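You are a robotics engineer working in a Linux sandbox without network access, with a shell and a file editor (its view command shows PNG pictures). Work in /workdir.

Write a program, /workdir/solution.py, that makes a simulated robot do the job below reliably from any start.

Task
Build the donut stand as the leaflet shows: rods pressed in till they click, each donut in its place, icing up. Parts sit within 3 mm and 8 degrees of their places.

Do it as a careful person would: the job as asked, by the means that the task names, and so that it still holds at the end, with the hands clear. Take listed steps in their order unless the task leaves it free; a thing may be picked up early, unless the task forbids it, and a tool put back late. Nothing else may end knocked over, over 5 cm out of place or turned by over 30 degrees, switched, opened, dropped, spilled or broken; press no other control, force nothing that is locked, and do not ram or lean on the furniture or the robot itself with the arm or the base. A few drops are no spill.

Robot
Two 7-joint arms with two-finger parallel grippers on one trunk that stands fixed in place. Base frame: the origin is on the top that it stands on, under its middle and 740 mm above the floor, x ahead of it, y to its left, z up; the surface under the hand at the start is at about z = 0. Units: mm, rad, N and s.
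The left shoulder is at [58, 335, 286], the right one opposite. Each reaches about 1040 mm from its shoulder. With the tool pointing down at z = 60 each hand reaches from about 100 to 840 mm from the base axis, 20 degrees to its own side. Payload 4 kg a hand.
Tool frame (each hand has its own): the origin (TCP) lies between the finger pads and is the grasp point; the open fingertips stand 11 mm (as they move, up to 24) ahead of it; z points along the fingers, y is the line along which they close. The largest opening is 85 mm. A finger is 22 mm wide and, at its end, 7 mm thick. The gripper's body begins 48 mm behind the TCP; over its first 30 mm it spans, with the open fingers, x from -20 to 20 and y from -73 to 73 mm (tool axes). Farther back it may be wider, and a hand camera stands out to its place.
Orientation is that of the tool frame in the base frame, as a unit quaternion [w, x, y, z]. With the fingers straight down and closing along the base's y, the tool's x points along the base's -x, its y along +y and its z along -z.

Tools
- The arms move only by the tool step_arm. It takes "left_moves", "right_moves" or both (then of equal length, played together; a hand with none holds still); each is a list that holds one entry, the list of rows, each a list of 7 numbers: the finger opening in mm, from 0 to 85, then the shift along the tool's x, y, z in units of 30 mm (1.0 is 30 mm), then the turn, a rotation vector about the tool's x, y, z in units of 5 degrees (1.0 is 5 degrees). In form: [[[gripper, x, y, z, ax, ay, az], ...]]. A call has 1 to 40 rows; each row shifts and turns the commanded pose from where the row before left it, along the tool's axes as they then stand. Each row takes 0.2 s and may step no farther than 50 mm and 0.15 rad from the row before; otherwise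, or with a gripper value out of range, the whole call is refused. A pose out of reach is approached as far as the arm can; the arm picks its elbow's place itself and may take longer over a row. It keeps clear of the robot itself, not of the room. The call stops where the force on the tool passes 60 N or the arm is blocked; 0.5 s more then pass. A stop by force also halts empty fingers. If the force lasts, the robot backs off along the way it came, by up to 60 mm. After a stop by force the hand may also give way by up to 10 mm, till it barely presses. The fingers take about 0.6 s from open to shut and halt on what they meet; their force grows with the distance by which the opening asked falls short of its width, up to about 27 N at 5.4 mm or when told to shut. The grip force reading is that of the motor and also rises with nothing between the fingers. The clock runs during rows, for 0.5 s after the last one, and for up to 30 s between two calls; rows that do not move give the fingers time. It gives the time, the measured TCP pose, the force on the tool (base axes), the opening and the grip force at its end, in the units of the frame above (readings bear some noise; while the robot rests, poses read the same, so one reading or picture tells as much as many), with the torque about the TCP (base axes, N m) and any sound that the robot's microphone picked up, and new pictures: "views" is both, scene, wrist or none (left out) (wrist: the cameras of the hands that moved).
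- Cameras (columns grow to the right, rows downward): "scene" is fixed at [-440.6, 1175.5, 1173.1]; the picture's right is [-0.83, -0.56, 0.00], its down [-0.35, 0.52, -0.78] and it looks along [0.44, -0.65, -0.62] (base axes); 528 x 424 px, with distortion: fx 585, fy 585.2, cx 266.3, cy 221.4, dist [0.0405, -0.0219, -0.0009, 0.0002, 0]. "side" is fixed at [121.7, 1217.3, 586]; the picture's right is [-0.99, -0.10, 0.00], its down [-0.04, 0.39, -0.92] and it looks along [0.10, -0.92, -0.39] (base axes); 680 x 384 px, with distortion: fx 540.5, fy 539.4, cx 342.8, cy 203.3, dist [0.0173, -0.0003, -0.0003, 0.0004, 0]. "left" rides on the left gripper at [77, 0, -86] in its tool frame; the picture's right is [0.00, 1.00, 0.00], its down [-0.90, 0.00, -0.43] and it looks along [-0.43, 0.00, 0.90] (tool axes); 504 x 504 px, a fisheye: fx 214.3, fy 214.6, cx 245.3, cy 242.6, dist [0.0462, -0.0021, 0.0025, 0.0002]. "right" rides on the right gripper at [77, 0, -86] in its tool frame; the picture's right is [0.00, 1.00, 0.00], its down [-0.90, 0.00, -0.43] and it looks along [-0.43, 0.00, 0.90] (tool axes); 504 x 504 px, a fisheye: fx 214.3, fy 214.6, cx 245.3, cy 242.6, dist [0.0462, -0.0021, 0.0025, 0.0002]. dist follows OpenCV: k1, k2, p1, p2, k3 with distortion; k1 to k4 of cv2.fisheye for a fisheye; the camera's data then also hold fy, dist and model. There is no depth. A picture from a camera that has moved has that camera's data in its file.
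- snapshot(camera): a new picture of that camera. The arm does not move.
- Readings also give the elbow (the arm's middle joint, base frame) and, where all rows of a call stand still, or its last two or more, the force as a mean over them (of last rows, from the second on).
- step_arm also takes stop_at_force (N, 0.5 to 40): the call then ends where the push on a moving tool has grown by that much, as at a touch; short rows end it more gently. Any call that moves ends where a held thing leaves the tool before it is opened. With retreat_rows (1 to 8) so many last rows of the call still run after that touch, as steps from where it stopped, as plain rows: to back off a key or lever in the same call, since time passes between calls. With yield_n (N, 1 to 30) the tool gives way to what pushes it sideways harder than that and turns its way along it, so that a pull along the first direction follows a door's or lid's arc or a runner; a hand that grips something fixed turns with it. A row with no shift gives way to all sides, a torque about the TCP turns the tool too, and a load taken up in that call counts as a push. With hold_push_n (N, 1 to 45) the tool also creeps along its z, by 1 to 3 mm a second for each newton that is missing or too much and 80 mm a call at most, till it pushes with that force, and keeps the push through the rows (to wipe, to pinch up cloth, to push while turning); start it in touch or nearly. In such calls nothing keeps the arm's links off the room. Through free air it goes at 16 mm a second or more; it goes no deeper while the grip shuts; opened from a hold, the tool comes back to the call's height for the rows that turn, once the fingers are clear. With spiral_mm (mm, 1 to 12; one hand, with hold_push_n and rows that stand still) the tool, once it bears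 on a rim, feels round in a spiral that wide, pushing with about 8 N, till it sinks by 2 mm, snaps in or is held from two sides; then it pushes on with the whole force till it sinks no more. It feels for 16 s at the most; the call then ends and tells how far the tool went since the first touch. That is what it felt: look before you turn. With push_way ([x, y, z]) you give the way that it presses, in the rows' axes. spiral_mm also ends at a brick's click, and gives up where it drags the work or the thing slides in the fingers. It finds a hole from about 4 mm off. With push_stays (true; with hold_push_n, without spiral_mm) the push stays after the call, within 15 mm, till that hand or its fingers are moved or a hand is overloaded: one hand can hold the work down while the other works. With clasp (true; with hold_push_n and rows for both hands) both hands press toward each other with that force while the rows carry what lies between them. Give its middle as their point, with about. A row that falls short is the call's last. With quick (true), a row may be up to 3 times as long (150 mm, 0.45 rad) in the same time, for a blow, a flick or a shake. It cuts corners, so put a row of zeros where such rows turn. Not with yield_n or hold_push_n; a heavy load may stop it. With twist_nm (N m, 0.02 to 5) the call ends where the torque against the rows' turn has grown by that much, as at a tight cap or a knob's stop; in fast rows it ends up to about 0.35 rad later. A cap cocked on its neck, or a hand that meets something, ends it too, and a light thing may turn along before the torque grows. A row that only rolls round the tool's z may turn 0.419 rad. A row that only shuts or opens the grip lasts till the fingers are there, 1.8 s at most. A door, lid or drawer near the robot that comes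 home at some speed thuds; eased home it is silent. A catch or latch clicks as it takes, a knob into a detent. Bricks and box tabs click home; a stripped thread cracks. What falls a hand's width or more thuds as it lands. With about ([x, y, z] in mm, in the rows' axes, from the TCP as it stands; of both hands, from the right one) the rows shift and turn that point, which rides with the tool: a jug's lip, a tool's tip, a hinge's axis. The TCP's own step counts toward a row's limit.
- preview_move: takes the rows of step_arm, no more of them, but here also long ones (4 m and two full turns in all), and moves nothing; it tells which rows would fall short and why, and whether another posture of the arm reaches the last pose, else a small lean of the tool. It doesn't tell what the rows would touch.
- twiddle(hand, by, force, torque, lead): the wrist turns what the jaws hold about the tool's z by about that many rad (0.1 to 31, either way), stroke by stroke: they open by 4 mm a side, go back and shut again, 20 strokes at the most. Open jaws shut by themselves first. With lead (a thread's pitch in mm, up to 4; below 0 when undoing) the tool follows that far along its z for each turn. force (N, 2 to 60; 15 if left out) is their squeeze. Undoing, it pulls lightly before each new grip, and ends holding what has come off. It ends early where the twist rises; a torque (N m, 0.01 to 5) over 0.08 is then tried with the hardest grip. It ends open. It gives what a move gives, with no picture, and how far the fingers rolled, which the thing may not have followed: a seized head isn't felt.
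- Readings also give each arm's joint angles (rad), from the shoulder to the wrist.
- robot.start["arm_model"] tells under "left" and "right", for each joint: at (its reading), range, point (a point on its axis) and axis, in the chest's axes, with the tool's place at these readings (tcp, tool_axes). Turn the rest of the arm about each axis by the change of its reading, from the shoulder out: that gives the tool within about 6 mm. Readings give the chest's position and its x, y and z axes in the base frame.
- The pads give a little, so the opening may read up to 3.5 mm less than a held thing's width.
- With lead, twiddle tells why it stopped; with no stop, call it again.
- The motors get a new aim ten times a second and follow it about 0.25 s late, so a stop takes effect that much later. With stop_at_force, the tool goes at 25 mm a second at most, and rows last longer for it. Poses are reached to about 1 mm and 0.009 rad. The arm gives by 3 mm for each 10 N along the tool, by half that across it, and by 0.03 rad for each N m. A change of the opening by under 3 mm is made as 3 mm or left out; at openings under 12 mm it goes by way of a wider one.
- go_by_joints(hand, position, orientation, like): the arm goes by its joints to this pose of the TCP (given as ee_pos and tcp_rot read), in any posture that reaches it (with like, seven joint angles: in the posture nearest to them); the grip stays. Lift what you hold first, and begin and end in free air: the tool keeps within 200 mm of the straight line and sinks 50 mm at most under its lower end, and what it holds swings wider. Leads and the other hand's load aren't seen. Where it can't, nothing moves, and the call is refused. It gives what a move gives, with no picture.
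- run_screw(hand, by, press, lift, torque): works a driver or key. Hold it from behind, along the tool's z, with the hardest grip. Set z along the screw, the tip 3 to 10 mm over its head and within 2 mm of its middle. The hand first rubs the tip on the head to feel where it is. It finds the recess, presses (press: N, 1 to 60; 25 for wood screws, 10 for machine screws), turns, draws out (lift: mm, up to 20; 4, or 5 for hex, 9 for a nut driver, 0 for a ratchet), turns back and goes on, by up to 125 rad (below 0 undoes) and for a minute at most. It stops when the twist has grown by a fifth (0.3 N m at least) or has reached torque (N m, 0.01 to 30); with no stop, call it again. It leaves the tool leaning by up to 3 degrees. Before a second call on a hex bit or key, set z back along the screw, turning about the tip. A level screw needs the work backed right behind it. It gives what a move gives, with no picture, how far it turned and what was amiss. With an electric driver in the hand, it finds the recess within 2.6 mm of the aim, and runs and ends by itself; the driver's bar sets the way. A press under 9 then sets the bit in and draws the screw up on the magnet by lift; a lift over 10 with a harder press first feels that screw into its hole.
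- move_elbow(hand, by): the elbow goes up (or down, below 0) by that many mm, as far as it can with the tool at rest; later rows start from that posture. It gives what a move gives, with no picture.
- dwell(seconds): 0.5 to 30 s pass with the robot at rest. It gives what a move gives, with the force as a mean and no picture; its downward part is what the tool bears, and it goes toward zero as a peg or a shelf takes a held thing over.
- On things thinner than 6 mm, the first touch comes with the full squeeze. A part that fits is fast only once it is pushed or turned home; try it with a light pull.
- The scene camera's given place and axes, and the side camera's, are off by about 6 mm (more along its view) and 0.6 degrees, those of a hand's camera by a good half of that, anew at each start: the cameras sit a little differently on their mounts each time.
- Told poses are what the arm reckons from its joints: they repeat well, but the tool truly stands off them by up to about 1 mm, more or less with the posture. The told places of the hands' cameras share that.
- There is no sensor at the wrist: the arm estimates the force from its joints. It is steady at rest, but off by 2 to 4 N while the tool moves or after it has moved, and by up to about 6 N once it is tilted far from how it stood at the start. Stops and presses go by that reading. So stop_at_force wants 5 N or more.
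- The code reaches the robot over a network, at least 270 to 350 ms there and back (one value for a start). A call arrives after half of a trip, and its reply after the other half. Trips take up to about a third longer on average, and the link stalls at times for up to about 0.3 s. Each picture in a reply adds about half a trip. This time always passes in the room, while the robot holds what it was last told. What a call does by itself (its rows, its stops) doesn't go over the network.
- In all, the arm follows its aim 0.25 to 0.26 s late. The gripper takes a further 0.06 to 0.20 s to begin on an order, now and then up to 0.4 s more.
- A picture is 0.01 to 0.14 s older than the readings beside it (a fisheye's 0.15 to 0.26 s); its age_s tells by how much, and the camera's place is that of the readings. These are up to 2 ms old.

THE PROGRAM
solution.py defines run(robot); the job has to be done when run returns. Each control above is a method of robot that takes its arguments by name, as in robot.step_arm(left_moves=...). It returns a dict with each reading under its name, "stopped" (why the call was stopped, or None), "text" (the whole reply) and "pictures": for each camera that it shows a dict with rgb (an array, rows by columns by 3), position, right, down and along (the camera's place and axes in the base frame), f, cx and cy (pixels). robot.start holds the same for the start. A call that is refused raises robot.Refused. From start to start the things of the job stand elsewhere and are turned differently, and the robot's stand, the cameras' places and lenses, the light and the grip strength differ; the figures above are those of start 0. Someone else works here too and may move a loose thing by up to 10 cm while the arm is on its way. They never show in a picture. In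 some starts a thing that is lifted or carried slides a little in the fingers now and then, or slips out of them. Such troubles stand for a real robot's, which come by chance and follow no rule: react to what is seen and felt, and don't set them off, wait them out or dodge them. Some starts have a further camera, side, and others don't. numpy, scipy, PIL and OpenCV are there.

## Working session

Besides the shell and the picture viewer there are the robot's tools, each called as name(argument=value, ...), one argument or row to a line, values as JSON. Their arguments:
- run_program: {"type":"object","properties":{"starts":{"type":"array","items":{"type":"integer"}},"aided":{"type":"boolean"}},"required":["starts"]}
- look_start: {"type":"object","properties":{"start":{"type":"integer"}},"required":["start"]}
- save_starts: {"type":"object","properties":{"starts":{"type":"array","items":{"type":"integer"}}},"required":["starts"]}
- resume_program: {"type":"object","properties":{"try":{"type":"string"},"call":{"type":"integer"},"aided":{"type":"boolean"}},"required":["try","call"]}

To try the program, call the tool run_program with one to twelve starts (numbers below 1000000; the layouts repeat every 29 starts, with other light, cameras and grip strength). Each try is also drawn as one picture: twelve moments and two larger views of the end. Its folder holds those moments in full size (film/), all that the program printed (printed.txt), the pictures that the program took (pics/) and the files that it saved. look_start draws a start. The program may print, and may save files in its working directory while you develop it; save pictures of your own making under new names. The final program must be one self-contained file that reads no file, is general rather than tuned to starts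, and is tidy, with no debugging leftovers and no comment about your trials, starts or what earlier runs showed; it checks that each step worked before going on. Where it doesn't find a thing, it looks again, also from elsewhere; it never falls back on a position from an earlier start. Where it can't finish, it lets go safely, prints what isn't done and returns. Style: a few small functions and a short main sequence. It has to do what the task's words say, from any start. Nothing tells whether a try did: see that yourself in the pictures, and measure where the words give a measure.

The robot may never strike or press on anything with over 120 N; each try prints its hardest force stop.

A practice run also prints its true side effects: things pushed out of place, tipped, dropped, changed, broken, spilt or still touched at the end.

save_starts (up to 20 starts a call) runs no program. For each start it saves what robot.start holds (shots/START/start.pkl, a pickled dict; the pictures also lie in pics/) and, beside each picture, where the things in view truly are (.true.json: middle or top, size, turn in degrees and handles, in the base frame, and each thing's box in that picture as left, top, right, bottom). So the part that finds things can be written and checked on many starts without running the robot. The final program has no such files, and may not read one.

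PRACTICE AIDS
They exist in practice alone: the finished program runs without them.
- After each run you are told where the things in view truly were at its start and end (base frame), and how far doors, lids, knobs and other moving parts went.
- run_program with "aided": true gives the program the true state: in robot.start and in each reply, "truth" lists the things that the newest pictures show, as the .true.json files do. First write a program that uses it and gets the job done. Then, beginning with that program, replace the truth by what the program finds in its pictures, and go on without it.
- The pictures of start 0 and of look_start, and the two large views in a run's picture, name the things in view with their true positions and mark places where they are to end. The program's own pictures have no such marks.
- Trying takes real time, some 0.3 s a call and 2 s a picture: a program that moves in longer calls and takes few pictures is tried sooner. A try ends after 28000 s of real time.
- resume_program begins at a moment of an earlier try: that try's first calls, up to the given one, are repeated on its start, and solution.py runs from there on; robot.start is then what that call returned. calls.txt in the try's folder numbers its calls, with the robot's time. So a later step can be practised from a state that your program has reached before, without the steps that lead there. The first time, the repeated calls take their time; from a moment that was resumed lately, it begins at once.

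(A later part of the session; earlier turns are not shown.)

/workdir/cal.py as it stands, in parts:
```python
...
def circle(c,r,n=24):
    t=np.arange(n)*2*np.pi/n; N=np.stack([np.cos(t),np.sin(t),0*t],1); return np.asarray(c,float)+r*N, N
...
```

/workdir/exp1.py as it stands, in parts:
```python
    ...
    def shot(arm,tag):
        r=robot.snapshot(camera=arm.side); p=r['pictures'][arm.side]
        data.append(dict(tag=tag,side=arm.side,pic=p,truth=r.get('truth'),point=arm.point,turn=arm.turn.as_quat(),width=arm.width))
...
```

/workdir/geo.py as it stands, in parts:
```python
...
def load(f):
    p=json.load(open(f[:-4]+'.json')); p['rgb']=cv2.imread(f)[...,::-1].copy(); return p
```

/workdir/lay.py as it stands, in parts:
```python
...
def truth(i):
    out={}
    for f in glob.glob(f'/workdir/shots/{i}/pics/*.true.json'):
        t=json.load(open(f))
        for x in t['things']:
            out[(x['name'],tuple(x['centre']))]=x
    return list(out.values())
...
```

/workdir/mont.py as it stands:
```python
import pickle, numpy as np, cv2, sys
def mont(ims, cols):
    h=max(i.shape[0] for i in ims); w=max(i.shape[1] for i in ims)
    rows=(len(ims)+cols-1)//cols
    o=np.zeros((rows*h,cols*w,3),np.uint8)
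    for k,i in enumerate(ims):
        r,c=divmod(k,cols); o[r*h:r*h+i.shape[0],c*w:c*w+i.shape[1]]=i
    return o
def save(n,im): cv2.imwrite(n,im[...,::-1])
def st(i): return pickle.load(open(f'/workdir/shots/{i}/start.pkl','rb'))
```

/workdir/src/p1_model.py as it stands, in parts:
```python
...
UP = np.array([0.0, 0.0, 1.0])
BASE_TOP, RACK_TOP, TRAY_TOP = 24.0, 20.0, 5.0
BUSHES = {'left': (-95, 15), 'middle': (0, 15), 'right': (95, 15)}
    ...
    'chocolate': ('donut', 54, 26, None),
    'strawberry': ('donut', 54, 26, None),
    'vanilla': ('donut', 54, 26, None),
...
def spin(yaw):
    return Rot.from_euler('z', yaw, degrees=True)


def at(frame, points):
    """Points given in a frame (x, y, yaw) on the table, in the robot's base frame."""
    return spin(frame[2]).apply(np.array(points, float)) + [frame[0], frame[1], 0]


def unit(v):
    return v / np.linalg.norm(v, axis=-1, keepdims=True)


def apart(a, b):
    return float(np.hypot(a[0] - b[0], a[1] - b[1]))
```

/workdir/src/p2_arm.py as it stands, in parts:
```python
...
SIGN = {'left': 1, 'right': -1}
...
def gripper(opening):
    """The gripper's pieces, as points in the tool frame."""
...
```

View /workdir/v/a.png

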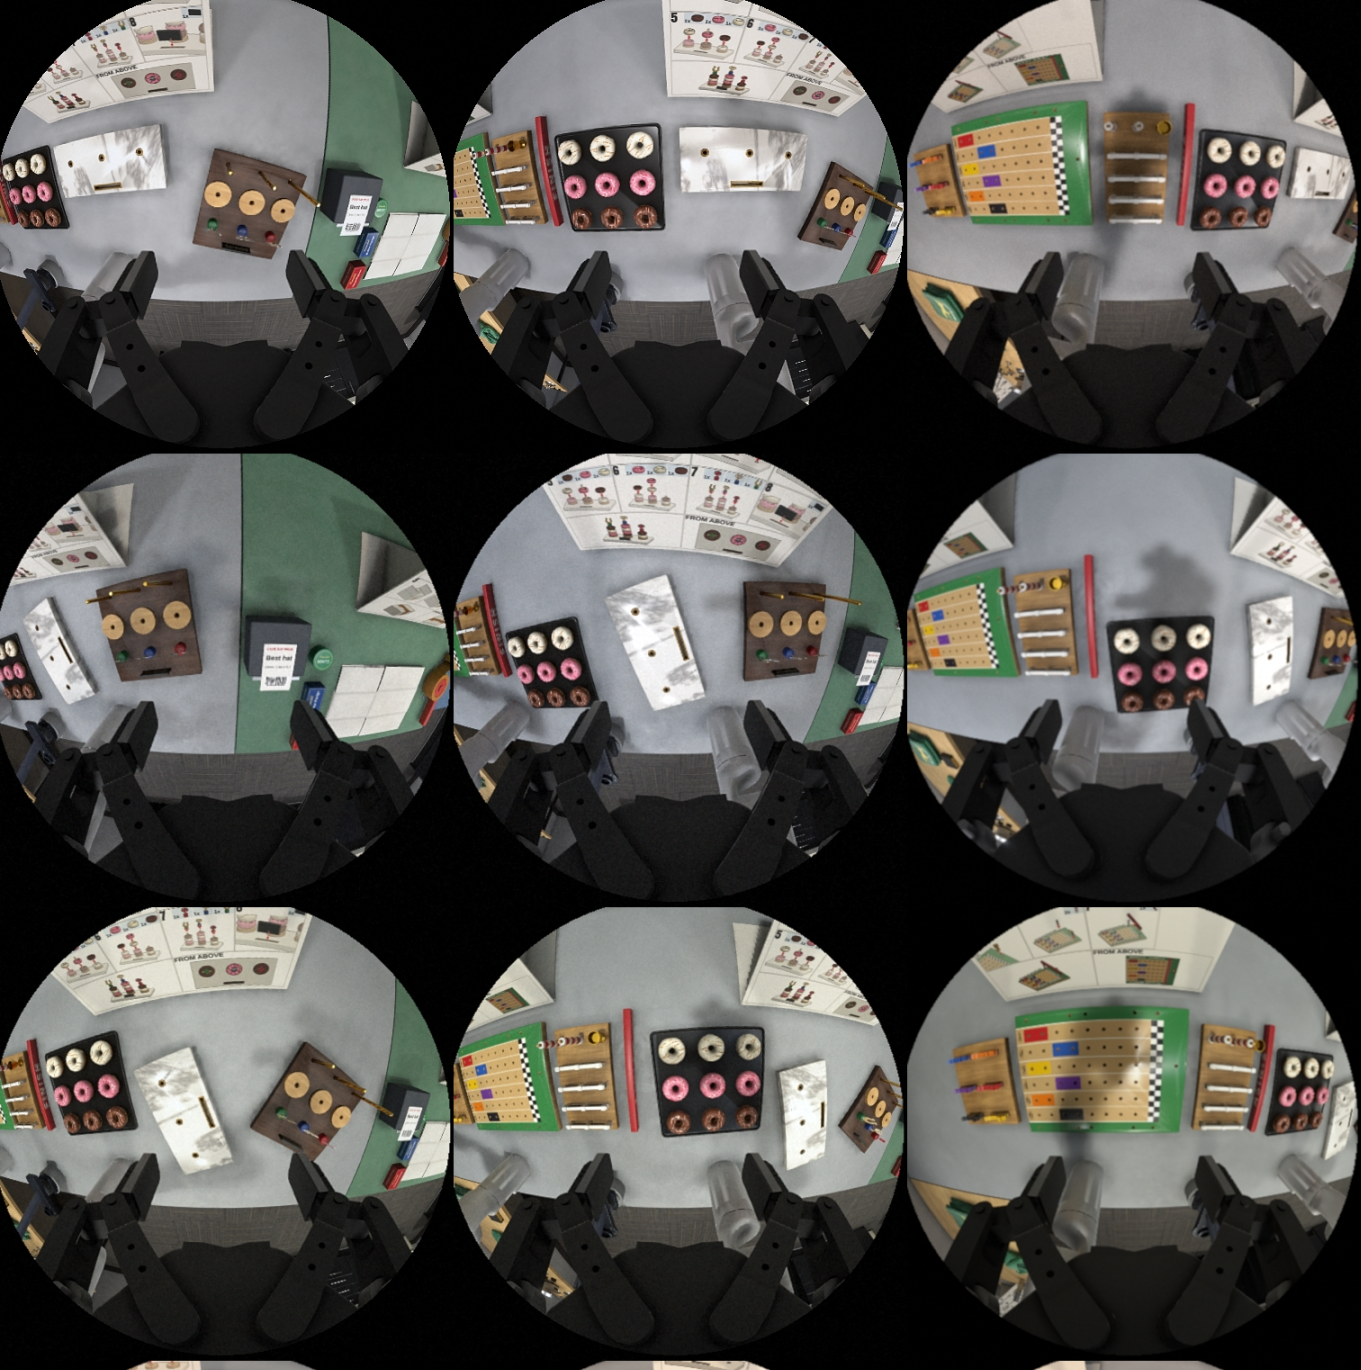

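```bash
cd /workdir && cat > src/p3_picture.py <<'E'
# ---------------------------------------------------------------- pictures


class Picture:
    """A hand camera's picture, with what the hand and other things hide in it."""

    def __init__(self, shot, arm):
        self.shot, self.mounting = shot, arm.mounting
        rgb = cv2.GaussianBlur(shot['rgb'].astype(np.float32), (0, 0), 0.6)
        grey = (rgb.min(2) > 0.72 * rgb.max(2)) & (rgb.min(2) > 80) & (rgb.max(2) < 245)
        tint = np.median(rgb[grey] / rgb[grey].mean(1, keepdims=True), 0)
        self.rgb = rgb / tint.astype(np.float32)
        self.open = np.zeros(rgb.shape[:2], np.uint8)
        cv2.circle(self.open, (round(shot['cx']), round(shot['cy'])), 240, 1, -1)
        for piece in gripper(arm.width):
            self.hide(arm.point + arm.turn.apply(piece))

    def pose(self, mounting=None):
        """The camera's place and axes, corrected by its mounting error (mm, degrees)."""
        error = self.mounting if mounting is None else mounting
        axes = np.array([self.shot['right'], self.shot['down'], self.shot['along']], float)
        return self.shot['position'] + error[:3] @ axes, Rot.from_rotvec(-error[3:], degrees=True).as_matrix() @ axes

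    def project(self, points, mounting=None):
        place, axes = self.pose(mounting)
        local = (points - place) @ axes.T
        off = np.hypot(local[..., 0], local[..., 1]) + 1e-9
        angle = np.arctan2(off, local[..., 2])
        bent = angle * np.polyval([*self.shot['dist'][::-1], 1], np.minimum(angle, 1.6) ** 2) / off
        return local[..., :2] * bent[..., None] * [self.shot['f'], self.shot['fy']] + [self.shot['cx'], self.shot['cy']]

    def hide(self, points):
        cv2.fillConvexPoly(self.open, cv2.convexHull(self.project(points).round().astype(np.int32)), 0)

    def read(self, pixels, layers=None):
        """Colours at the pixels, and whether each is in plain view."""
        grid = pixels.reshape(-1, pixels.shape[-2], 2).astype(np.float32)
        values = cv2.remap(self.rgb if layers is None else layers, grid, None, cv2.INTER_LINEAR)
        seen = cv2.remap(self.open, grid, None, cv2.INTER_NEAREST) > 0
        return values.reshape(*pixels.shape[:-1], -1), seen.reshape(pixels.shape[:-1])

    def plan(self, middle, reach, cell):
        """The level plane round the middle as seen from above: its points, colours and what is seen."""
        ticks = np.arange(-reach, reach + cell / 2, cell)
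        points = middle + np.stack([*np.meshgrid(ticks, ticks), np.zeros((len(ticks),) * 2)], -1)
        return points, *self.read(self.project(points))


E
cat > vt.py <<'E'
import glob,pickle,types,time
for _f in sorted(glob.glob('/workdir/src/p[1-5]_*.py')): exec(open(_f).read())
from mont import mont,save,st
def fake(d,mounting=None):
    return types.SimpleNamespace(mounting=np.zeros(6) if mounting is None else mounting,width=d['width'],point=d['point'],turn=Rot.from_quat(d['turn']),side=d['side'])
def sets(pat='runs/01[01]_start*/data.pkl'):
    for f in sorted(glob.glob(pat)):
        D=pickle.load(open(f,'rb')); T={}
        for d in D:
            for t in d['truth'] or []: T[(t['name'],tuple(t['centre']))]=t
        yield f.split('/')[1],D,list(T.values())
def startsets():
    import lay
    for i in range(29):
        s=st(i); D=[]
        for side in SIGN:
            w,x,y,z=s[side+'_tcp_rot']; D.append(dict(tag='start',side=side,pic=s['pictures'][side],point=np.array(s[side+'_ee_pos']),turn=[x,y,z,w],width=85))
        yield i,D,lay.truth(i)
E
cat > t1.py <<'E'
from vt import *
S={}
ring=spin(np.arange(0,360,15)[:,None]).apply([1,0,0])
ims=[]
for name,D,T in list(sets())+list(startsets()):
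    for d in D:
        p=Picture(d['pic'],fake(d)); cam=p.pose()[0]
        for t in T:
            c=np.array([*t['centre'][:2],30.]); k=t['name'].split()[0]
            if apart(c,cam)>0.9*cam[2]: continue
            if 'finial' in t['name']: c[2]=35; P=c+np.vstack([ring*4,ring*7])
            elif k=='marble': c[2]=24; P=c+np.vstack([ring*40,ring*30])
            else: P=c+np.vstack([ring*14,ring*18])
            v,s=p.read(p.project(P))
            if s.all(): S.setdefault(k,[]).append(np.median(v,0))
            if k=='oak':
                v,s=p.read(p.project(c-11*UP+ring*35)); S.setdefault('rack',[]).append(np.median(v,0))
            if k=='strawberry':
                v,s=p.read(p.project(c-25*UP+ring*40)); S.setdefault('tray',[]).append(np.median(v,0))
import matplotlib; matplotlib.use('Agg'); import matplotlib.pyplot as plt
f,a=plt.subplots(1,2,figsize=(15,7))
for k,v in S.items():
    v=np.array(v)+3; a[0].scatter(np.log(v[:,0]/v[:,1]),np.log(v[:,2]/v[:,1]),s=6,label=k); a[1].scatter(np.log(v[:,0]/v[:,1]),v.max(1),s=6)
    print(k,len(v),np.median(v,0).round())
a[0].legend(); a[0].grid(); a[1].grid(); plt.tight_layout(); plt.savefig('v/a.png',dpi=90)
E
python3 t1.py
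```

```text
Traceback (most recent call last):
  File "/workdir/t1.py", line 20, in <module>
    import matplotlib; matplotlib.use('Agg'); import matplotlib.pyplot as plt
    ^^^^^^^^^^^^^^^^^
ModuleNotFoundError: No module named 'matplotlib'
```

View /workdir/v/a.png

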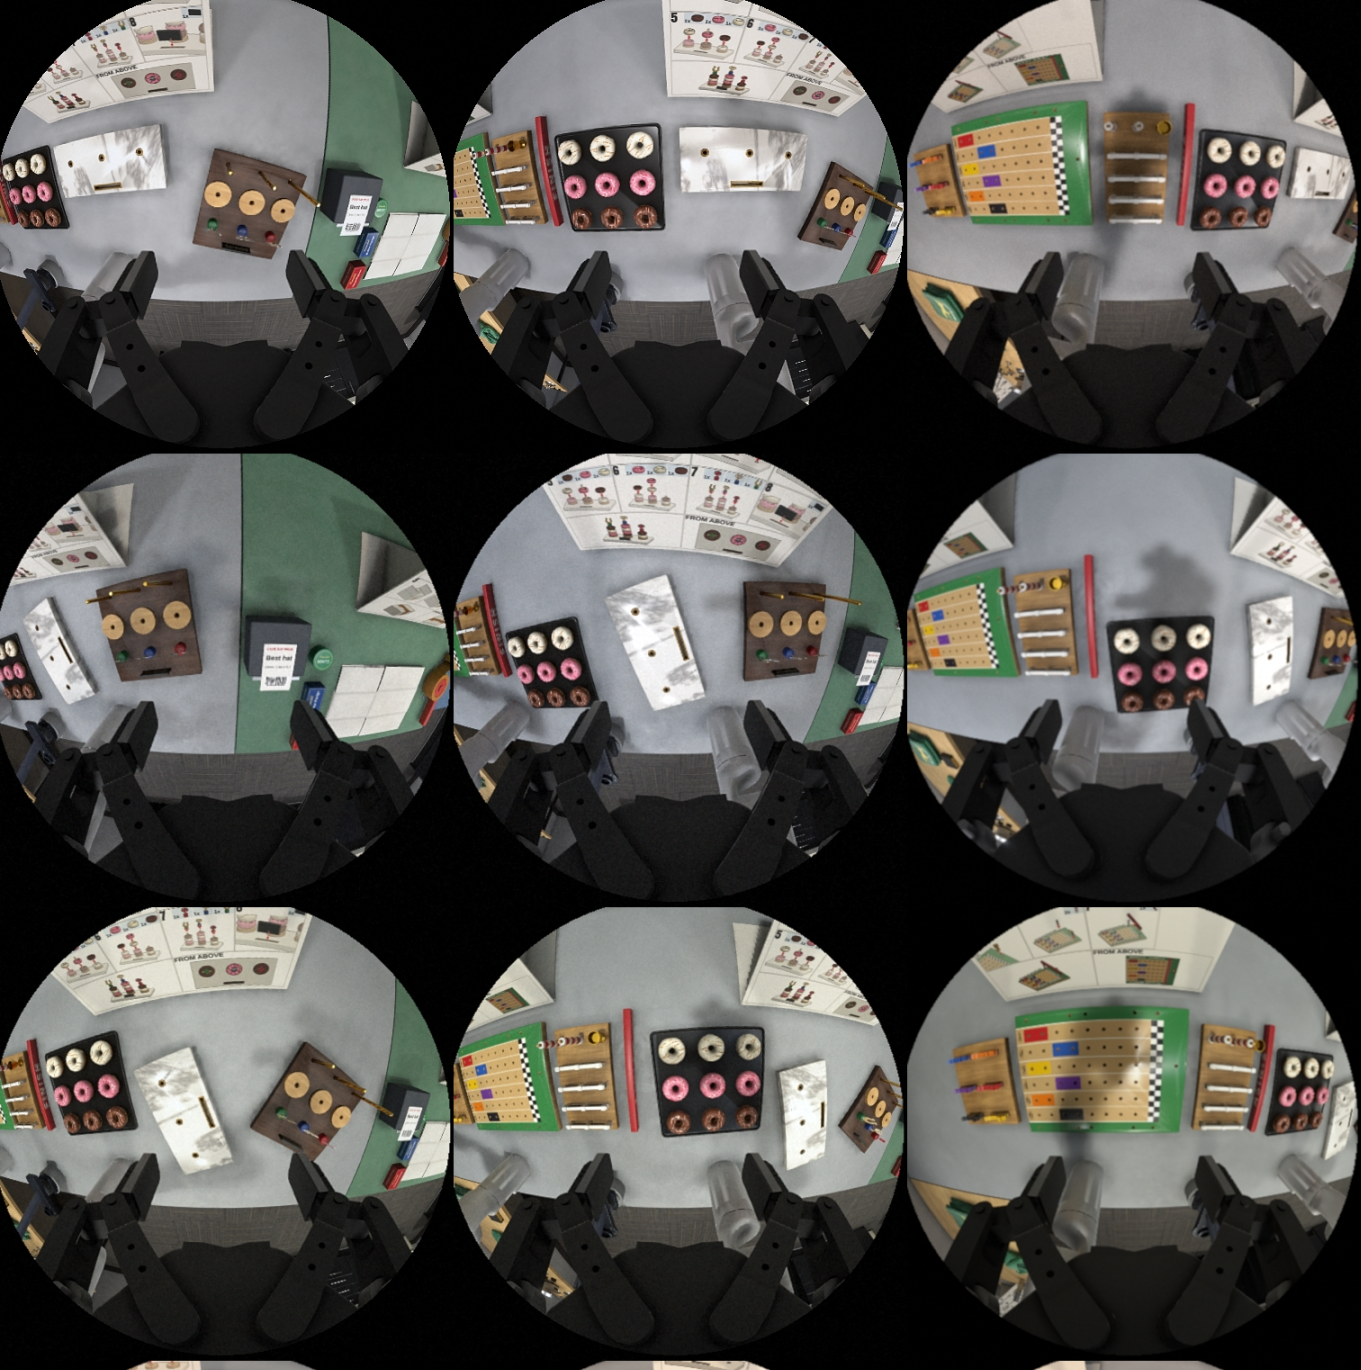

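```bash
cd /workdir && rm -f v/a.png && python3 - <<'E'
t=open('t1.py').read(); t=t[:t.index('import matplotlib')]+'''
for k,v in S.items():
    v=np.array(v)+3; q=lambda a:np.percentile(a,[0,3,50,97,100]).round(2)
    print(f'{k:10s}',len(v),'r/g',q(np.log(v[:,0]/v[:,1])),'b/g',q(np.log(v[:,2]/v[:,1])),'max',q(v.max(1)).round())
'''
open('t1.py','w').write(t)
E
python3 t1.py
```

```text
marble     130 r/g [-0.05 -0.02  0.01  0.03  0.04] b/g [-0.04 -0.04 -0.02  0.03  0.04] max [174. 187. 230. 263. 266.]
oak        127 r/g [0.18 0.21 0.22 0.25 0.28] b/g [-0.44 -0.43 -0.37 -0.33 -0.32] max [147. 167. 192. 239. 253.]
rack       130 r/g [0.01 0.08 0.19 0.27 0.33] b/g [-0.32 -0.27 -0.12 -0.06 -0.03] max [ 34.  67.  83. 111. 118.]
horseshoe  49 r/g [-0.6  -0.56 -0.39  0.06  0.13] b/g [-0.46 -0.42 -0.32 -0.24 -0.21] max [ 44.  57.  89. 179. 207.]
trophy     40 r/g [-0.28 -0.25 -0.14  0.06  0.07] b/g [-0.13 -0.01  0.39  0.54  0.59] max [ 66.  68. 107. 148. 150.]
rose       38 r/g [0.54 0.57 0.81 1.27 1.51] b/g [-0.02 -0.    0.04  0.1   0.1 ] max [ 65.  75. 112. 168. 178.]
strawberry 143 r/g [0.25 0.35 0.46 0.53 0.54] b/g [0.07 0.09 0.12 0.16 0.19] max [144. 153. 218. 254. 260.]
tray       160 r/g [-0.05  0.    0.06  0.22  0.28] b/g [-0.14 -0.1  -0.03  0.04  0.05] max [  3.  21.  37.  94. 190.]
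vanilla    140 r/g [-0.05 -0.    0.06  0.09  0.11] b/g [-0.16 -0.14 -0.11 -0.05 -0.03] max [130. 163. 225. 256. 263.]
chocolate  123 r/g [0.28 0.31 0.36 0.43 0.46] b/g [-0.25 -0.23 -0.16 -0.13 -0.12] max [ 66.  74. 123. 154. 164.]
```

```bash
cd /workdir && cat > src/p4_find.py <<'E'
# ---------------------------------------------------------------- finding things by colour

# log red/green, log blue/green, least and most brightness
COLOURS = {
    'strawberry': (0.45, 0.12, 90, 300), 'vanilla': (0.06, -0.12, 120, 300), 'chocolate': (0.37, -0.17, 45, 190),
    'disc': (0.22, -0.37, 105, 300), 'rack': (0.2, -0.14, 35, 135),
}


def circle(radius, count=24):
    return radius * spin(np.arange(count)[:, None] * 360 / count).apply([1, 0, 0])


def field(x0, x1, y0, y1, pitch=6):
    xs, ys = (np.linspace(a, b, int((b - a) / pitch) + 1) for a, b in ((x0, x1), (y0, y1)))
    return np.array([(x, y, 0) for x in xs for y in ys])


def border(x0, x1, y0, y1, pitch=6):
    points = field(x0, x1, y0, y1, pitch)
    return points[np.isin(points[:, 0], (x0, x1)) | np.isin(points[:, 1], (y0, y1))]


def likeness(rgb, name):
    """How much each pixel looks like the named thing, 0 to 1."""
    red, blue, least, most = COLOURS[name]
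    logs, bright = np.log(rgb + 3), rgb.max(-1)
    off = np.hypot(logs[..., 0] - logs[..., 1] - red, logs[..., 2] - logs[..., 1] - blue)
    return np.clip(1.6 - off / 0.09, 0, 1) * np.clip(np.minimum(bright - least, most - bright) / 20, 0, 1)


def search(picture, layers, marks, middle, reach, yaws=(0,), cell=3.0):
    """Scores a pattern of marks (points, layer, weight) at all places; gives places, scores and yaws."""
    half = int(max(np.linalg.norm(points, axis=1).max() for points, _, _ in marks) / cell) + 2
    places, rgb, seen = picture.plan(middle, (round(reach / cell) + half) * cell, cell)
    maps = np.dstack(layers(rgb, seen)).astype(np.float32)
    scores = []
    for yaw in yaws:
        kernel = np.zeros((2 * half + 1, 2 * half + 1, maps.shape[2]), np.float32)
        for points, layer, weight in marks:
            x, y, _ = (spin(yaw).apply(points) / cell + half).round().astype(int).T
            np.add.at(kernel, (y, x, layer), weight / len(points))
        scores.append(cv2.matchTemplate(maps, kernel, cv2.TM_CCORR))
    places = places[half:-half, half:-half]
    on_bench = (places[..., 0] > 40) & (places[..., 0] < 470)
    return places, np.max(scores, 0) * on_bench, np.array(yaws)[np.argmax(scores, 0)]


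def best_frame(places, scores, yaws):
    best = np.unravel_index(scores.argmax(), scores.shape)
    return scores[best], np.array([*places[best][:2], yaws[best]], float)


def spot_base(picture, middle, reach):
    """A white slab with three dark bushes and a dark slot; gives a score and its frame."""
    bushes = np.vstack([circle(3, 6) + [*bush, 0] for bush in BUSHES.values()])
    marks = [(field(-135, 135, -35, 55, 15), 0, 0.5), (border(-138, 138, -63, 61), 0, 1.0),
             (border(-153, 153, -76, 76), 0, -0.6), (field(-34, 34, -55, -49, 3), 0, -0.5), (bushes, 0, -0.4)]
    return best_frame(*search(picture, lambda rgb, seen: [np.where(seen, np.minimum(rgb[..., 2] / 210, 1), 0.6)],
                              marks, np.array([*middle[:2], BASE_TOP]), reach, range(0, 360, 3)))


def spot_rack(picture, middle, reach, yaws=range(0, 360, 4)):
    """A dark wooden board, at first with three oak discs across it; gives a score and its frame."""
    discs = np.vstack([circle(16, 10) + [x, 0, 0] for x in (-75, 0, 75)])
    marks = [(field(-95, 95, -130, 78, 15), 0, 0.5), (border(-98, 98, -134, 81), 0, 0.5),
             (border(-112, 112, -148, 95), 0, -0.5), (discs, 1, 0.5)]
    return best_frame(*search(picture, lambda rgb, seen: [likeness(rgb, 'rack') * seen, likeness(rgb, 'disc') * seen],
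                              marks, np.array([*middle[:2], RACK_TOP + 3]), reach, yaws))


def spot_rings(picture, name, middle, reach):
    """The discs, or donuts of one icing, whose tops lie at the middle's height; gives scores and places."""
    body = np.vstack([circle(13), circle(17), circle(21)])
    marks = [(body, 0, 1.0), (circle(33), 0, -1.0), (circle(1.5, 4), 0, -0.25)]
    places, scores, _ = search(picture, lambda rgb, seen: [np.where(seen, likeness(rgb, name), 0.2)], marks,
                               middle, reach, cell=1.5)
    peaks = (scores == cv2.dilate(scores, np.ones((35, 35)))) & (scores > 0.3)
    return sorted(zip(scores[peaks], places[peaks]), key=lambda found: -found[0])


E
cat > t2.py <<'E'
from vt import *
for name,D,T in list(sets())+list(startsets()):
    g=lambda n:[t for t in T if n in t['name']]
    b=g('marble')[0]; rack=np.mean([t['centre'] for t in g('oak')],0); ry=g('finial')[0]['yaw']
    out=[]
    for d in D:
        if d['tag']=='cal': continue
        p=Picture(d['pic'],fake(d)); cam=p.pose()[0]; mid=np.array([270,cam[1],28.]); t0=time.time()
        s,f=spot_base(p,mid,270); e=apart(f,b['centre']); o=f"B{s:.2f}"+(f"({e:.0f},{(f[2]-b['yaw']+180)%360-180:.0f})" if e<30 else 'x')
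        s,f=spot_rack(p,mid,270); e=apart(f,rack); o+=f" R{s:.2f}"+(f"({e:.0f},{(f[2]-ry+180)%360-180:.0f})" if e<30 else 'x')
        for n in ('disc','chocolate','strawberry','vanilla'):
            F=spot_rings(p,n,mid,270); good=[s for s,q in F if min(apart(q,t['centre']) for t in g(n))<14]; bad=[s for s,q in F if s not in good]
            if F: o+=f" {n[0]}{len(good)}"+(f":{min(good):.2f}" if good else '')+(f"!{max(bad):.2f}" if bad else '')
        out.append(o)
    print(str(name)[-7:],' | '.join(out))
print(time.time()-t0)
E
python3 t2.py
```

```text
start44 B0.78(6,1) R1.21(6,0) d8:1.00 | B0.72(3,1) R0.14x c3:0.71 s3:0.68 v3:0.94 | B0.31x R0.53x d0!0.42 c2:0.76 s2:0.77 v2:1.00
start30 B0.28x R1.07(7,0) d6:0.98 | B0.77(4,0) R1.11(7,0) d2:1.00 c1:0.90 s1:0.84 v1:1.00 | B0.35x R0.47x d0!0.46 c3:0.56 s3:0.65 v10:0.92
start33 B0.76(1,-1) R1.12(4,-1) d5:1.00 c1:0.79 s1:0.71 v1:1.00 | B0.37x R0.46x d0!0.42 c3:0.75 s3:0.74 v3:0.97 | B0.30x R0.49x d0!0.54 v0!0.56
start34 B0.76(1,-1) R1.18(5,-1) d3:0.99 | B0.72(1,2) R0.15x c3:0.72 s3:0.59 v3:0.74 | B0.41x R0.52x d0!0.46 c1:0.81!0.83 s1:0.85!0.36 v0!0.94
start37 B0.34x R0.40x v0!0.32 | B0.26x R1.20(9,1) d6:1.00 | B0.81(1,-1) R0.12x c3:0.73 s3:0.79 v3:0.98
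start41 B0.32x R0.36x v0!0.32 | B0.30x R1.18(2,-2) d8:1.00 | B0.81(2,-1) R0.11x c3:0.70 s3:0.75 v3:0.96
start54 B0.29x R0.50x v0!0.33 | B0.72(7,1) R1.21(6,1) d9:1.00 | B0.70(2,1) R0.14x c3:0.70 s3:0.78 v3:0.98
0 B0.57(7,-1) R0.14x c3:0.42 s3:0.62 v3:0.93!0.30 | B0.88(12,-1) R1.15(6,-2) d9:1.00 v0!0.42
1 B0.61(1,0) R0.27x s1:0.52 v3:0.95 | B0.32x R1.21(4,0) d13:1.00 v0!0.32
2 B0.37x R0.42x d0!0.38 c1:0.32 s3:0.71 v3:0.96 | B0.46(3,-1) R1.16(9,1) d9:1.00
3 B0.42x R0.30x d0!0.40 c3:0.72 s3:0.68 v3:0.91 | B0.31x R1.02(2,2) d3:0.89 c0!0.34
4 B0.46x R0.44x d0!0.46 s2:0.52 v2:0.83!0.35 | B0.59(8,-1) R0.34x c3:0.69 s3:0.45 v3:0.87
5 B0.37x R0.36x d0!0.42 c3:0.74 s3:0.76 v3:0.92 | B0.34x R1.11(7,-1) d3:0.99 c0!0.35 v0!0.40
6 B0.34x R0.32x d0!0.37 c3:0.75 s3:0.60 v3:0.99 | B0.46(12,-1) R1.06(7,-3) d6:1.00
7 B0.51(3,1) R0.28x c3:0.68 s3:0.63 v3:0.94 | B0.84(2,1) R1.16(1,-1) d5:1.00
8 B0.38x R0.48x d0!0.44 c3:0.85 s3:0.82 v3:0.99 | B0.71(5,-1) R1.15(7,1) d15:1.00
9 B0.69(2,0) R0.35x c3:0.73 s3:0.44 v3:0.47 | B0.73(3,0) R1.18(2,-1) d4:1.00
10 B0.78(3,1) R0.27x c3:0.63 s3:0.67 v3:0.98 | B0.73(4,1) R1.03(1,0) d15:1.00
11 B0.75(9,-1) R0.12x c3:0.70 s3:0.63 v3:0.55 | B0.77(5,-1) R1.16(7,1) d3:0.96 v0!0.33
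12 B0.33x R0.47x d0!0.40 c3:0.73 s3:0.63 v3:0.58 | B0.75(4,-1) R1.14(7,-2) d9:1.00
13 B0.65(7,0) R0.24x c2:0.69!0.31 s3:0.75 v3:0.76 | B0.59(6,0) R1.19(3,-1) d18:0.95
14 B0.57(1,-2) R0.17x c3:0.59 s3:0.64 v3:0.39 | B0.86(5,-2) R1.06(2,-1) d14:1.00
15 B0.40x R0.35x d0!0.34 c3:0.66 s3:0.65 v3:0.55!0.32 | B0.32x R1.05(11,0) d3:0.83 c0!0.40
16 B0.65(3,0) R0.26x c3:0.78 s3:0.75 v3:0.80 | B0.75(6,0) R1.17(3,0) d3:0.98 v0!0.34
17 B0.71(4,0) R0.19x c3:0.72 s3:0.73 v3:0.79 | B0.67(7,0) R1.14(6,1) d15:1.00
18 B0.31x R0.38x d0!0.38 c3:0.72 s3:0.58 v3:0.92 | B0.54(3,2) R1.08(6,-1) d7:1.00
19 B0.35x R0.13x c3:0.36 s3:0.55 v3:0.94 | B0.83(6,1) R1.16(5,0) d8:1.00
20 B0.89(1,0) R0.29x s2:0.70 v2:0.90 | B0.62(5,0) R1.18(4,0) d6:1.00
21 B0.81(4,-1) R0.46x d0!0.47 c3:0.74 s3:0.72 v3:0.95 | B0.76(3,-1) R1.15(5,1) d8:1.00
22 B0.81(6,2) R0.41x d0!0.41 c3:0.71 s3:0.75 v3:0.94 | B0.59(1,-1) R1.09(7,-1) d9:1.00
23 B0.39x R0.44x d0!0.47 c3:0.73 s2:0.54!0.41 v3:0.53!0.30 | B0.75(6,0) R1.14(5,-1) d2:1.00 c0!0.32
24 B0.73(4,1) R0.16x c3:0.71 s3:0.82 v3:0.57 | B0.80(8,1) R1.16(7,1) d12:1.00 v0!0.32
25 B0.78(1,1) R0.15x c3:0.72 s3:0.52 v3:0.81 | B0.75(7,1) R1.15(4,1) d4:0.95
26 B0.87(5,1) R0.16x c3:0.73 s3:0.73 v3:0.90 | B0.80(3,1) R1.19(8,0) d6:1.00
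27 B0.79(2,1) R0.33x c3:0.69 s3:0.61 v3:0.83 | B0.73(5,1) R1.19(3,-2) d13:1.00
28 B0.37x R0.43x d0!0.41 c3:0.58 s3:0.74 v3:0.98 | B0.67(7,0) R1.09(4,-1) d8:0.99 v0!0.32
0.6606161594390869
```

```bash
cd /workdir && python3 - <<'E'
s=open('src/p4_find.py').read()
s=s.replace("""    body = np.vstack([circle(13), circle(17), circle(21)])
    marks = [(body, 0, 1.0), (circle(33), 0, -1.0), (circle(1.5, 4), 0, -0.25)]""","""    body = np.vstack([circle(radius, 36) for radius in (11, 15, 19, 22, 24)])
    marks = [(body, 0, 1.0), (np.vstack([circle(30, 36), circle(34, 36)]), 0, -1.0), (circle(1.5, 4), 0, -0.25)]""")
s=s.replace("""    peaks = (scores ==""","""    scores = cv2.GaussianBlur(scores, (0, 0), 1)
    peaks = (scores ==""")
open('src/p4_find.py','w').write(s)
E
cat > src/p5_edges.py <<'E'
# ---------------------------------------------------------------- measuring things by their edges


def round_edge(centre, radius, count=24):
    """An edge as rows of a point, its outward way and its way along."""
    out = circle(1, count)
    return np.stack([centre + radius * out, out, np.cross(UP, out)], 1)


def straight_edge(start, end, out, pitch=4):
    start, end = np.array(start, float), np.array(end, float)
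    points = np.linspace(start, end, int(np.linalg.norm(end - start) / pitch) + 3)[1:-1]
    return np.stack(np.broadcast_arrays(points, np.array(out, float), unit(end - start)), 1)


def square_edge(x0, x1, y0, y1, z, pitch=4):
    return np.vstack([straight_edge((x0, y, z), (x1, y, z), (0, s, 0), pitch) for y, s in ((y0, -1), (y1, 1))] +
                     [straight_edge((x, y0, z), (x, y1, z), (s, 0, 0), pitch) for x, s in ((x0, -1), (x1, 1))])


def placed(edge, pose):
    """The edge moved to a pose: x, y, yaw and a rise."""
    moved = edge @ spin(pose[2]).as_matrix().T
    moved[:, 0] += [pose[0], pose[1], pose[3]]
    return moved


def far_sides(edge, pose, picture):
    """Those parts of a slab's top edge whose side faces are turned away from the camera."""
    moved = placed(edge, pose)
    return edge[((picture.pose()[0] - moved[:, 0]) * moved[:, 1]).sum(1) < 0]


def trace(picture, edge, reach, rise):
    """Finds the edge in the picture, up to reach pixels across it: pixels, normals, and which are sound.

    Across it, outward, the colours weighted by rise grow; with no rise any change of colour counts."""
    pixels = picture.project(edge[:, 0])
    normals = unit(picture.project(edge[:, 0] + 0.1 * edge[:, 2]) - pixels)[:, ::-1] * [1, -1]
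    normals *= np.sign(((picture.project(edge[:, 0] + 0.1 * edge[:, 1]) - pixels) * normals).sum(1))[:, None]
    steps = np.arange(-reach - 1, reach + 1.1, 0.5)
    rgb, seen = picture.read(pixels[:, None] + steps[:, None] * normals[:, None])
    change = rgb[:, 4:] - rgb[:, :-4]
    change = np.linalg.norm(change, axis=2) / 1.7 if rise is None else change @ rise
    best = change[:, 1:-1].argmax(1) + 1
    before, peak, after = (change[np.arange(len(best)), best + k] for k in (-1, 0, 1))
    offset = steps[best + 2] + 0.25 * (before - after) / np.minimum(before - 2 * peak + after, -1e-6)
    sound = (peak > 14) & (peak >= before) & (peak >= after)
    return pixels + offset[:, None] * normals, normals, sound & seen.all(1), seen.all(1)


def misfit(picture, edge, traced, mounting=None):
    pixels, normals, sound, _ = traced
    return ((picture.project(edge[sound, 0], mounting) - pixels[sound]) * normals[sound]).sum(1)


def fit(picture, edges, guess, leeway, reaches=(5, 3, 2)):
    """Fits a thing's edges (edge, rise, weight) from a guessed pose that may be off by about leeway.

    Gives the pose and the share of the edge in view that was found."""
    guess, leeway = np.array(guess, float), np.array(leeway, float)
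    pose, edges = guess, [edge for edge in edges if len(edge[0])]
    for reach in reaches:
        traces = [trace(picture, placed(edge, pose), reach, rise) for edge, rise, _ in edges]

        def errors(shift):
            return [misfit(picture, placed(edge, guess + shift * leeway), traced) * weight
                    for (edge, _, weight), traced in zip(edges, traces)]

        shift = least_squares(lambda s: np.concatenate([*errors(s), 0.5 * s]), (pose - guess) / leeway,
                              loss='soft_l1' if reach > 2 else 'cauchy', f_scale=0.5, x_scale=1 / leeway).x
        pose = guess + shift * leeway
    found = sum((abs(error) < 0.9 * weight).sum() for error, (_, _, weight) in zip(errors(shift), edges))
    return pose, found / max(sum(traced[3].sum() for traced in traces), 0.2 * sum(len(e[0]) for e in edges))


BRASS_EDGE = np.vstack([square_edge(-39, 39, -59, -45, BASE_TOP, 3)] +
                       [round_edge([*bush, BASE_TOP], 8.4) for bush in BUSHES.values()])
BASE_EDGE = square_edge(-145, 145, -67.5, 67.5, BASE_TOP, 6)
RACK_EDGE = square_edge(-104, 104, -140, 87, RACK_TOP)
BLUE, RED = np.array([0, 0, 1.0]), np.array([1.0, 0, 0])


def calibrate(pictures, frames):
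    """The camera's mounting error and the base's frame, from views of the base's brass from several sides."""
    traces = [trace(p, placed(BRASS_EDGE, pose), 2, BLUE) for p, pose in zip(pictures, frames)]

    def errors(x):
        mounting, frame, slips = x[:6], x[6:9], x[9:].reshape(-1, 4)
        views = [misfit(picture, placed(BRASS_EDGE, np.append(frame, 0) + slip * [1, 1, 0.15, 1]), traced, mounting)
                 for picture, traced, slip in zip(pictures, traces, slips)]
        return np.concatenate([*views, 1.0 * x[9:], 0.15 * mounting[:3], 1.0 * mounting[3:]])

    start = np.concatenate([np.zeros(6), frames[0][:3], np.zeros(4 * len(pictures))])
    start = least_squares(errors, start).x
    x = least_squares(errors, start, loss='soft_l1', f_scale=0.5).x
    return x[:6], x[6:9], x[9:].reshape(-1, 4)


E
cat > t3.py <<'E'
from vt import *
np.set_printoptions(precision=2,suppress=True,linewidth=200)
M={}
for name,D,T in sets():
    b=[t for t in T if 'marble' in t['name']][0]
    for side in SIGN:
        V=[d for d in D if d['tag']=='cal' and d['side']==side]; P=[];F=[];Q=[]; t0=time.time()
        for d in V:
            p=Picture(d['pic'],fake(d)); s,f=spot_base(p,b['centre'],20)
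            pose,q=fit(p,[(BRASS_EDGE,BLUE,1)],[*f,0],[4,4,2,4]); Q.append(round(q,2))
            if q>.6: P.append(p);F.append(pose)
        m,fr,sl=calibrate(P,F); M[name,side]=m,fr
        print(name[-7:],side[0],m,fr-[*b['centre'][:2],b['yaw']%360],'slip rms',np.sqrt((sl**2).mean(0)),min(Q),round(time.time()-t0,1))
pickle.dump(M,open('v/mount.pkl','wb'))
E
python3 t3.py
```

```text
start44 l [-0.85 -0.03  1.72 -0.14  0.22 -0.02] [ 0.13  1.25 -0.12] slip rms [0.1  0.13 0.02 0.6 ] 0.91 0.5
start44 r [-1.2   0.51  1.47  0.35  0.25  0.6 ] [ 2.14  0.85 -0.25] slip rms [0.37 0.16 0.3  0.48] 1.0 1.1
start30 l [ 2.49  2.04 -2.86 -0.27  0.19  0.02] [-1.53  1.56  0.21] slip rms [0.13 0.07 0.07 0.39] 0.74 1.1
start30 r [-1.63  2.39  5.38 -0.17 -0.01  0.28] [-0.6   1.17  0.11] slip rms [0.23 0.17 0.13 0.29] 1.0 1.1
start33 l [-0.82  1.5   1.67  0.48  0.27  0.14] [-1.16 -0.63  0.1 ] slip rms [0.03 0.45 0.26 0.15] 0.77 0.5
start33 r [-1.25  3.25  1.   -0.02 -0.2  -0.08] [-0.58  1.2   0.23] slip rms [0.18 0.06 0.06 0.26] 0.99 1.1
start34 l [ 8.67  2.29 -3.39  0.06 -0.27  0.6 ] [-1.43  1.22  0.12] slip rms [0.22 0.13 0.16 0.22] 0.98 0.5
start34 r [-2.93  1.26 -1.    0.02  0.02 -0.12] [-1.04  0.98  0.29] slip rms [0.13 0.15 0.23 0.2 ] 1.0 1.1
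start37 l [-1.02  0.46  3.24  0.09  0.03 -0.12] [ 1.13  0.04 -0.51] slip rms [0.13 0.11 0.14 0.18] 0.97 1.1
start37 r [ 5.64 -4.16  3.21  0.04 -0.01  0.12] [ 0.3   0.59 -0.04] slip rms [0.27 0.17 0.14 0.25] 1.0 1.1
start41 l [-0.05  3.16  7.77  0.33 -0.1   0.13] [ 2.01 -0.22  0.06] slip rms [0.14 0.12 0.14 0.22] 1.0 1.1
start41 r [2.44 1.03 4.03 0.49 0.01 0.07] [0.94 0.79 0.14] slip rms [0.37 0.15 0.13 0.18] 0.97 0.9
start54 l [-0.5   0.65  4.56  0.18 -0.08  0.16] [ 0.31 -0.5  -0.82] slip rms [0.13 0.09 0.14 0.24] 1.0 1.1
start54 r [ 1.19 -0.12 -0.51  0.27  0.17  0.33] [-0.87  0.64 -0.34] slip rms [0.12 0.13 0.13 0.23] 0.96 1.1
```

```bash
cd /workdir && cat > t4.py <<'E'
from vt import *
np.set_printoptions(precision=2,suppress=True,linewidth=200)
M=pickle.load(open('v/mount.pkl','rb')); S={}
def off(key,p,edge,pose,rise,reach=3):
    e=placed(edge,pose); tr=trace(p,e,reach,rise)
    if tr[2].sum()<5: return
    px=p.project(e[:,0]); sc=((p.project(e[:,0]+e[:,1])-px)*tr[1]).sum(1)
    S.setdefault(key,[]).append((np.median((-misfit(p,e,tr))/sc[tr[2]]),tr[2].sum()/tr[3].sum()))
for name,D,T in sets():
    rack=np.mean([t['centre'] for t in T if 'oak' in t['name']],0); ry=[t for t in T if 'finial' in t['name']][0]['yaw']
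    for d in D:
        m,fr=M[name,d['side']]; p=Picture(d['pic'],fake(d,m)); cam=p.pose()[0]
        if d['tag']=='cal':
            pose,q=fit(p,[(BRASS_EDGE,BLUE,1)],[*fr,0],[2,2,1,2])
            if q>.9:
                for k,(a,b,o) in dict(xp=((145,-67),(145,67),(1,0)),xm=((-145,-67),(-145,67),(-1,0)),yp=((-145,67.5),(145,67.5),(0,1)),ym=((-145,-67.5),(145,-67.5),(0,-1))).items():
                    e=straight_edge((*a,24),(*b,24),(*o,0)); far=len(far_sides(e,pose,p))>0
                    off('base '+k+(' far' if far else ' near'),p,e,pose,-np.ones(3)/3)
                for k,(a,b,o) in dict(xp=((39,-59),(39,-45),(1,0)),xm=((-39,-59),(-39,-45),(-1,0)),yp=((-39,-45),(39,-45),(0,1)),ym=((-39,-59),(39,-59),(0,-1))).items():
                    off('slot '+k,p,straight_edge((*a,24),(*b,24),(*o,0),2),pose,BLUE,2)
                for k,b in BUSHES.items():
                    off('bush r',p,round_edge([*b,24],8.4),pose,BLUE,2)
                    S.setdefault('bush '+k,[]).append(spin(-pose[2]).apply([*(fit(p,[(round_edge([0,0,24],8.4),BLUE,1)],[*at(pose,[*b,0])[:2],0,pose[3]],[1,1,.01,.01])[0][:2]-pose[:2]),0])[:2])
        if apart(cam,rack)<330:
            discs=np.vstack([round_edge([x,0,31],28) for x in (-75,0,75)])
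            pose,q=fit(p,[(discs,-RED,1)],[*rack[:2],ry,0],[3,3,2,.3])
            if q>.8 and trace(p,placed(discs,pose),2,-RED)[3].mean()>.9:
                for x in (-75,0,75):
                    e=round_edge([x,0,31],28); off('disc far',p,far_sides(e,pose,p),pose,-RED)
                    S.setdefault(f'disc {x}',[]).append(spin(-pose[2]).apply([*(fit(p,[(round_edge([0,0,31],28),-RED,1)],[*at(pose,[x,0,0])[:2],0,pose[3]],[1,1,.01,.01])[0][:2]-pose[:2]),0])[:2])
                for k,(a,b,o) in dict(xp=((104,-140),(104,87),(1,0)),xm=((-104,-140),(-104,87),(-1,0)),yp=((-104,87),(104,87),(0,1)),ym=((-104,-140),(104,-140),(0,-1))).items():
                    e=straight_edge((*a,20),(*b,20),(*o,0)); far=len(far_sides(e,pose,p))>0
                    if not far: e[:,0,2]=0
                    off('rack '+k+(' far' if far else ' near foot'),p,e,pose,BLUE)
for k,v in sorted(S.items()):
    v=np.array(v); print(f'{k:20s}',len(v),np.median(v,0),v.std(0))
E
python3 t4.py
```

```text
base xm far          69 [-0.79  1.  ] [0.3  0.08]
base xp far          69 [-0.83  0.94] [0.34 0.14]
base ym far          66 [0.27 0.99] [0.21 0.04]
base ym near         3 [0.88 1.  ] [0.38 0.  ]
base yp far          65 [-1.56  0.96] [0.25 0.06]
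base yp near         4 [-0.81  1.  ] [0.16 0.01]
bush left            69 [-95.12  15.04] [0.1  0.06]
bush middle          69 [-0.01 15.07] [0.07 0.08]
bush r               207 [-0.14  1.  ] [0.15 0.  ]
bush right           69 [95.12 15.04] [0.12 0.08]
disc -75             14 [-74.83   0.  ] [0.1  0.03]
disc 0               14 [ 0.01 -0.04] [0.09 0.05]
disc 75              14 [74.72  0.03] [0.2  0.05]
disc far             42 [0.21 1.  ] [0.2 0. ]
rack xm far          6 [1. 1.] [0.41 0.02]
rack xm near foot    8 [-0.4  1. ] [0.24 0.  ]
rack xp far          13 [-0.47  0.86] [0.47 0.13]
rack xp near foot    1 [0.42 1.  ] [0. 0.]
rack ym far          13 [-1.25  1.  ] [0.35 0.  ]
rack ym near foot    1 [-0.97  1.  ] [0. 0.]
rack yp far          8 [2.08 0.93] [0.5  0.06]
rack yp near foot    6 [3.15 1.  ] [0.21 0.  ]
slot xm              69 [-0.39  1.  ] [0.14 0.  ]
slot xp              69 [-0.36  1.  ] [0.17 0.  ]
slot ym              69 [-0.27  1.  ] [0.1 0. ]
slot yp              69 [-0.44  1.  ] [0.21 0.  ]
```

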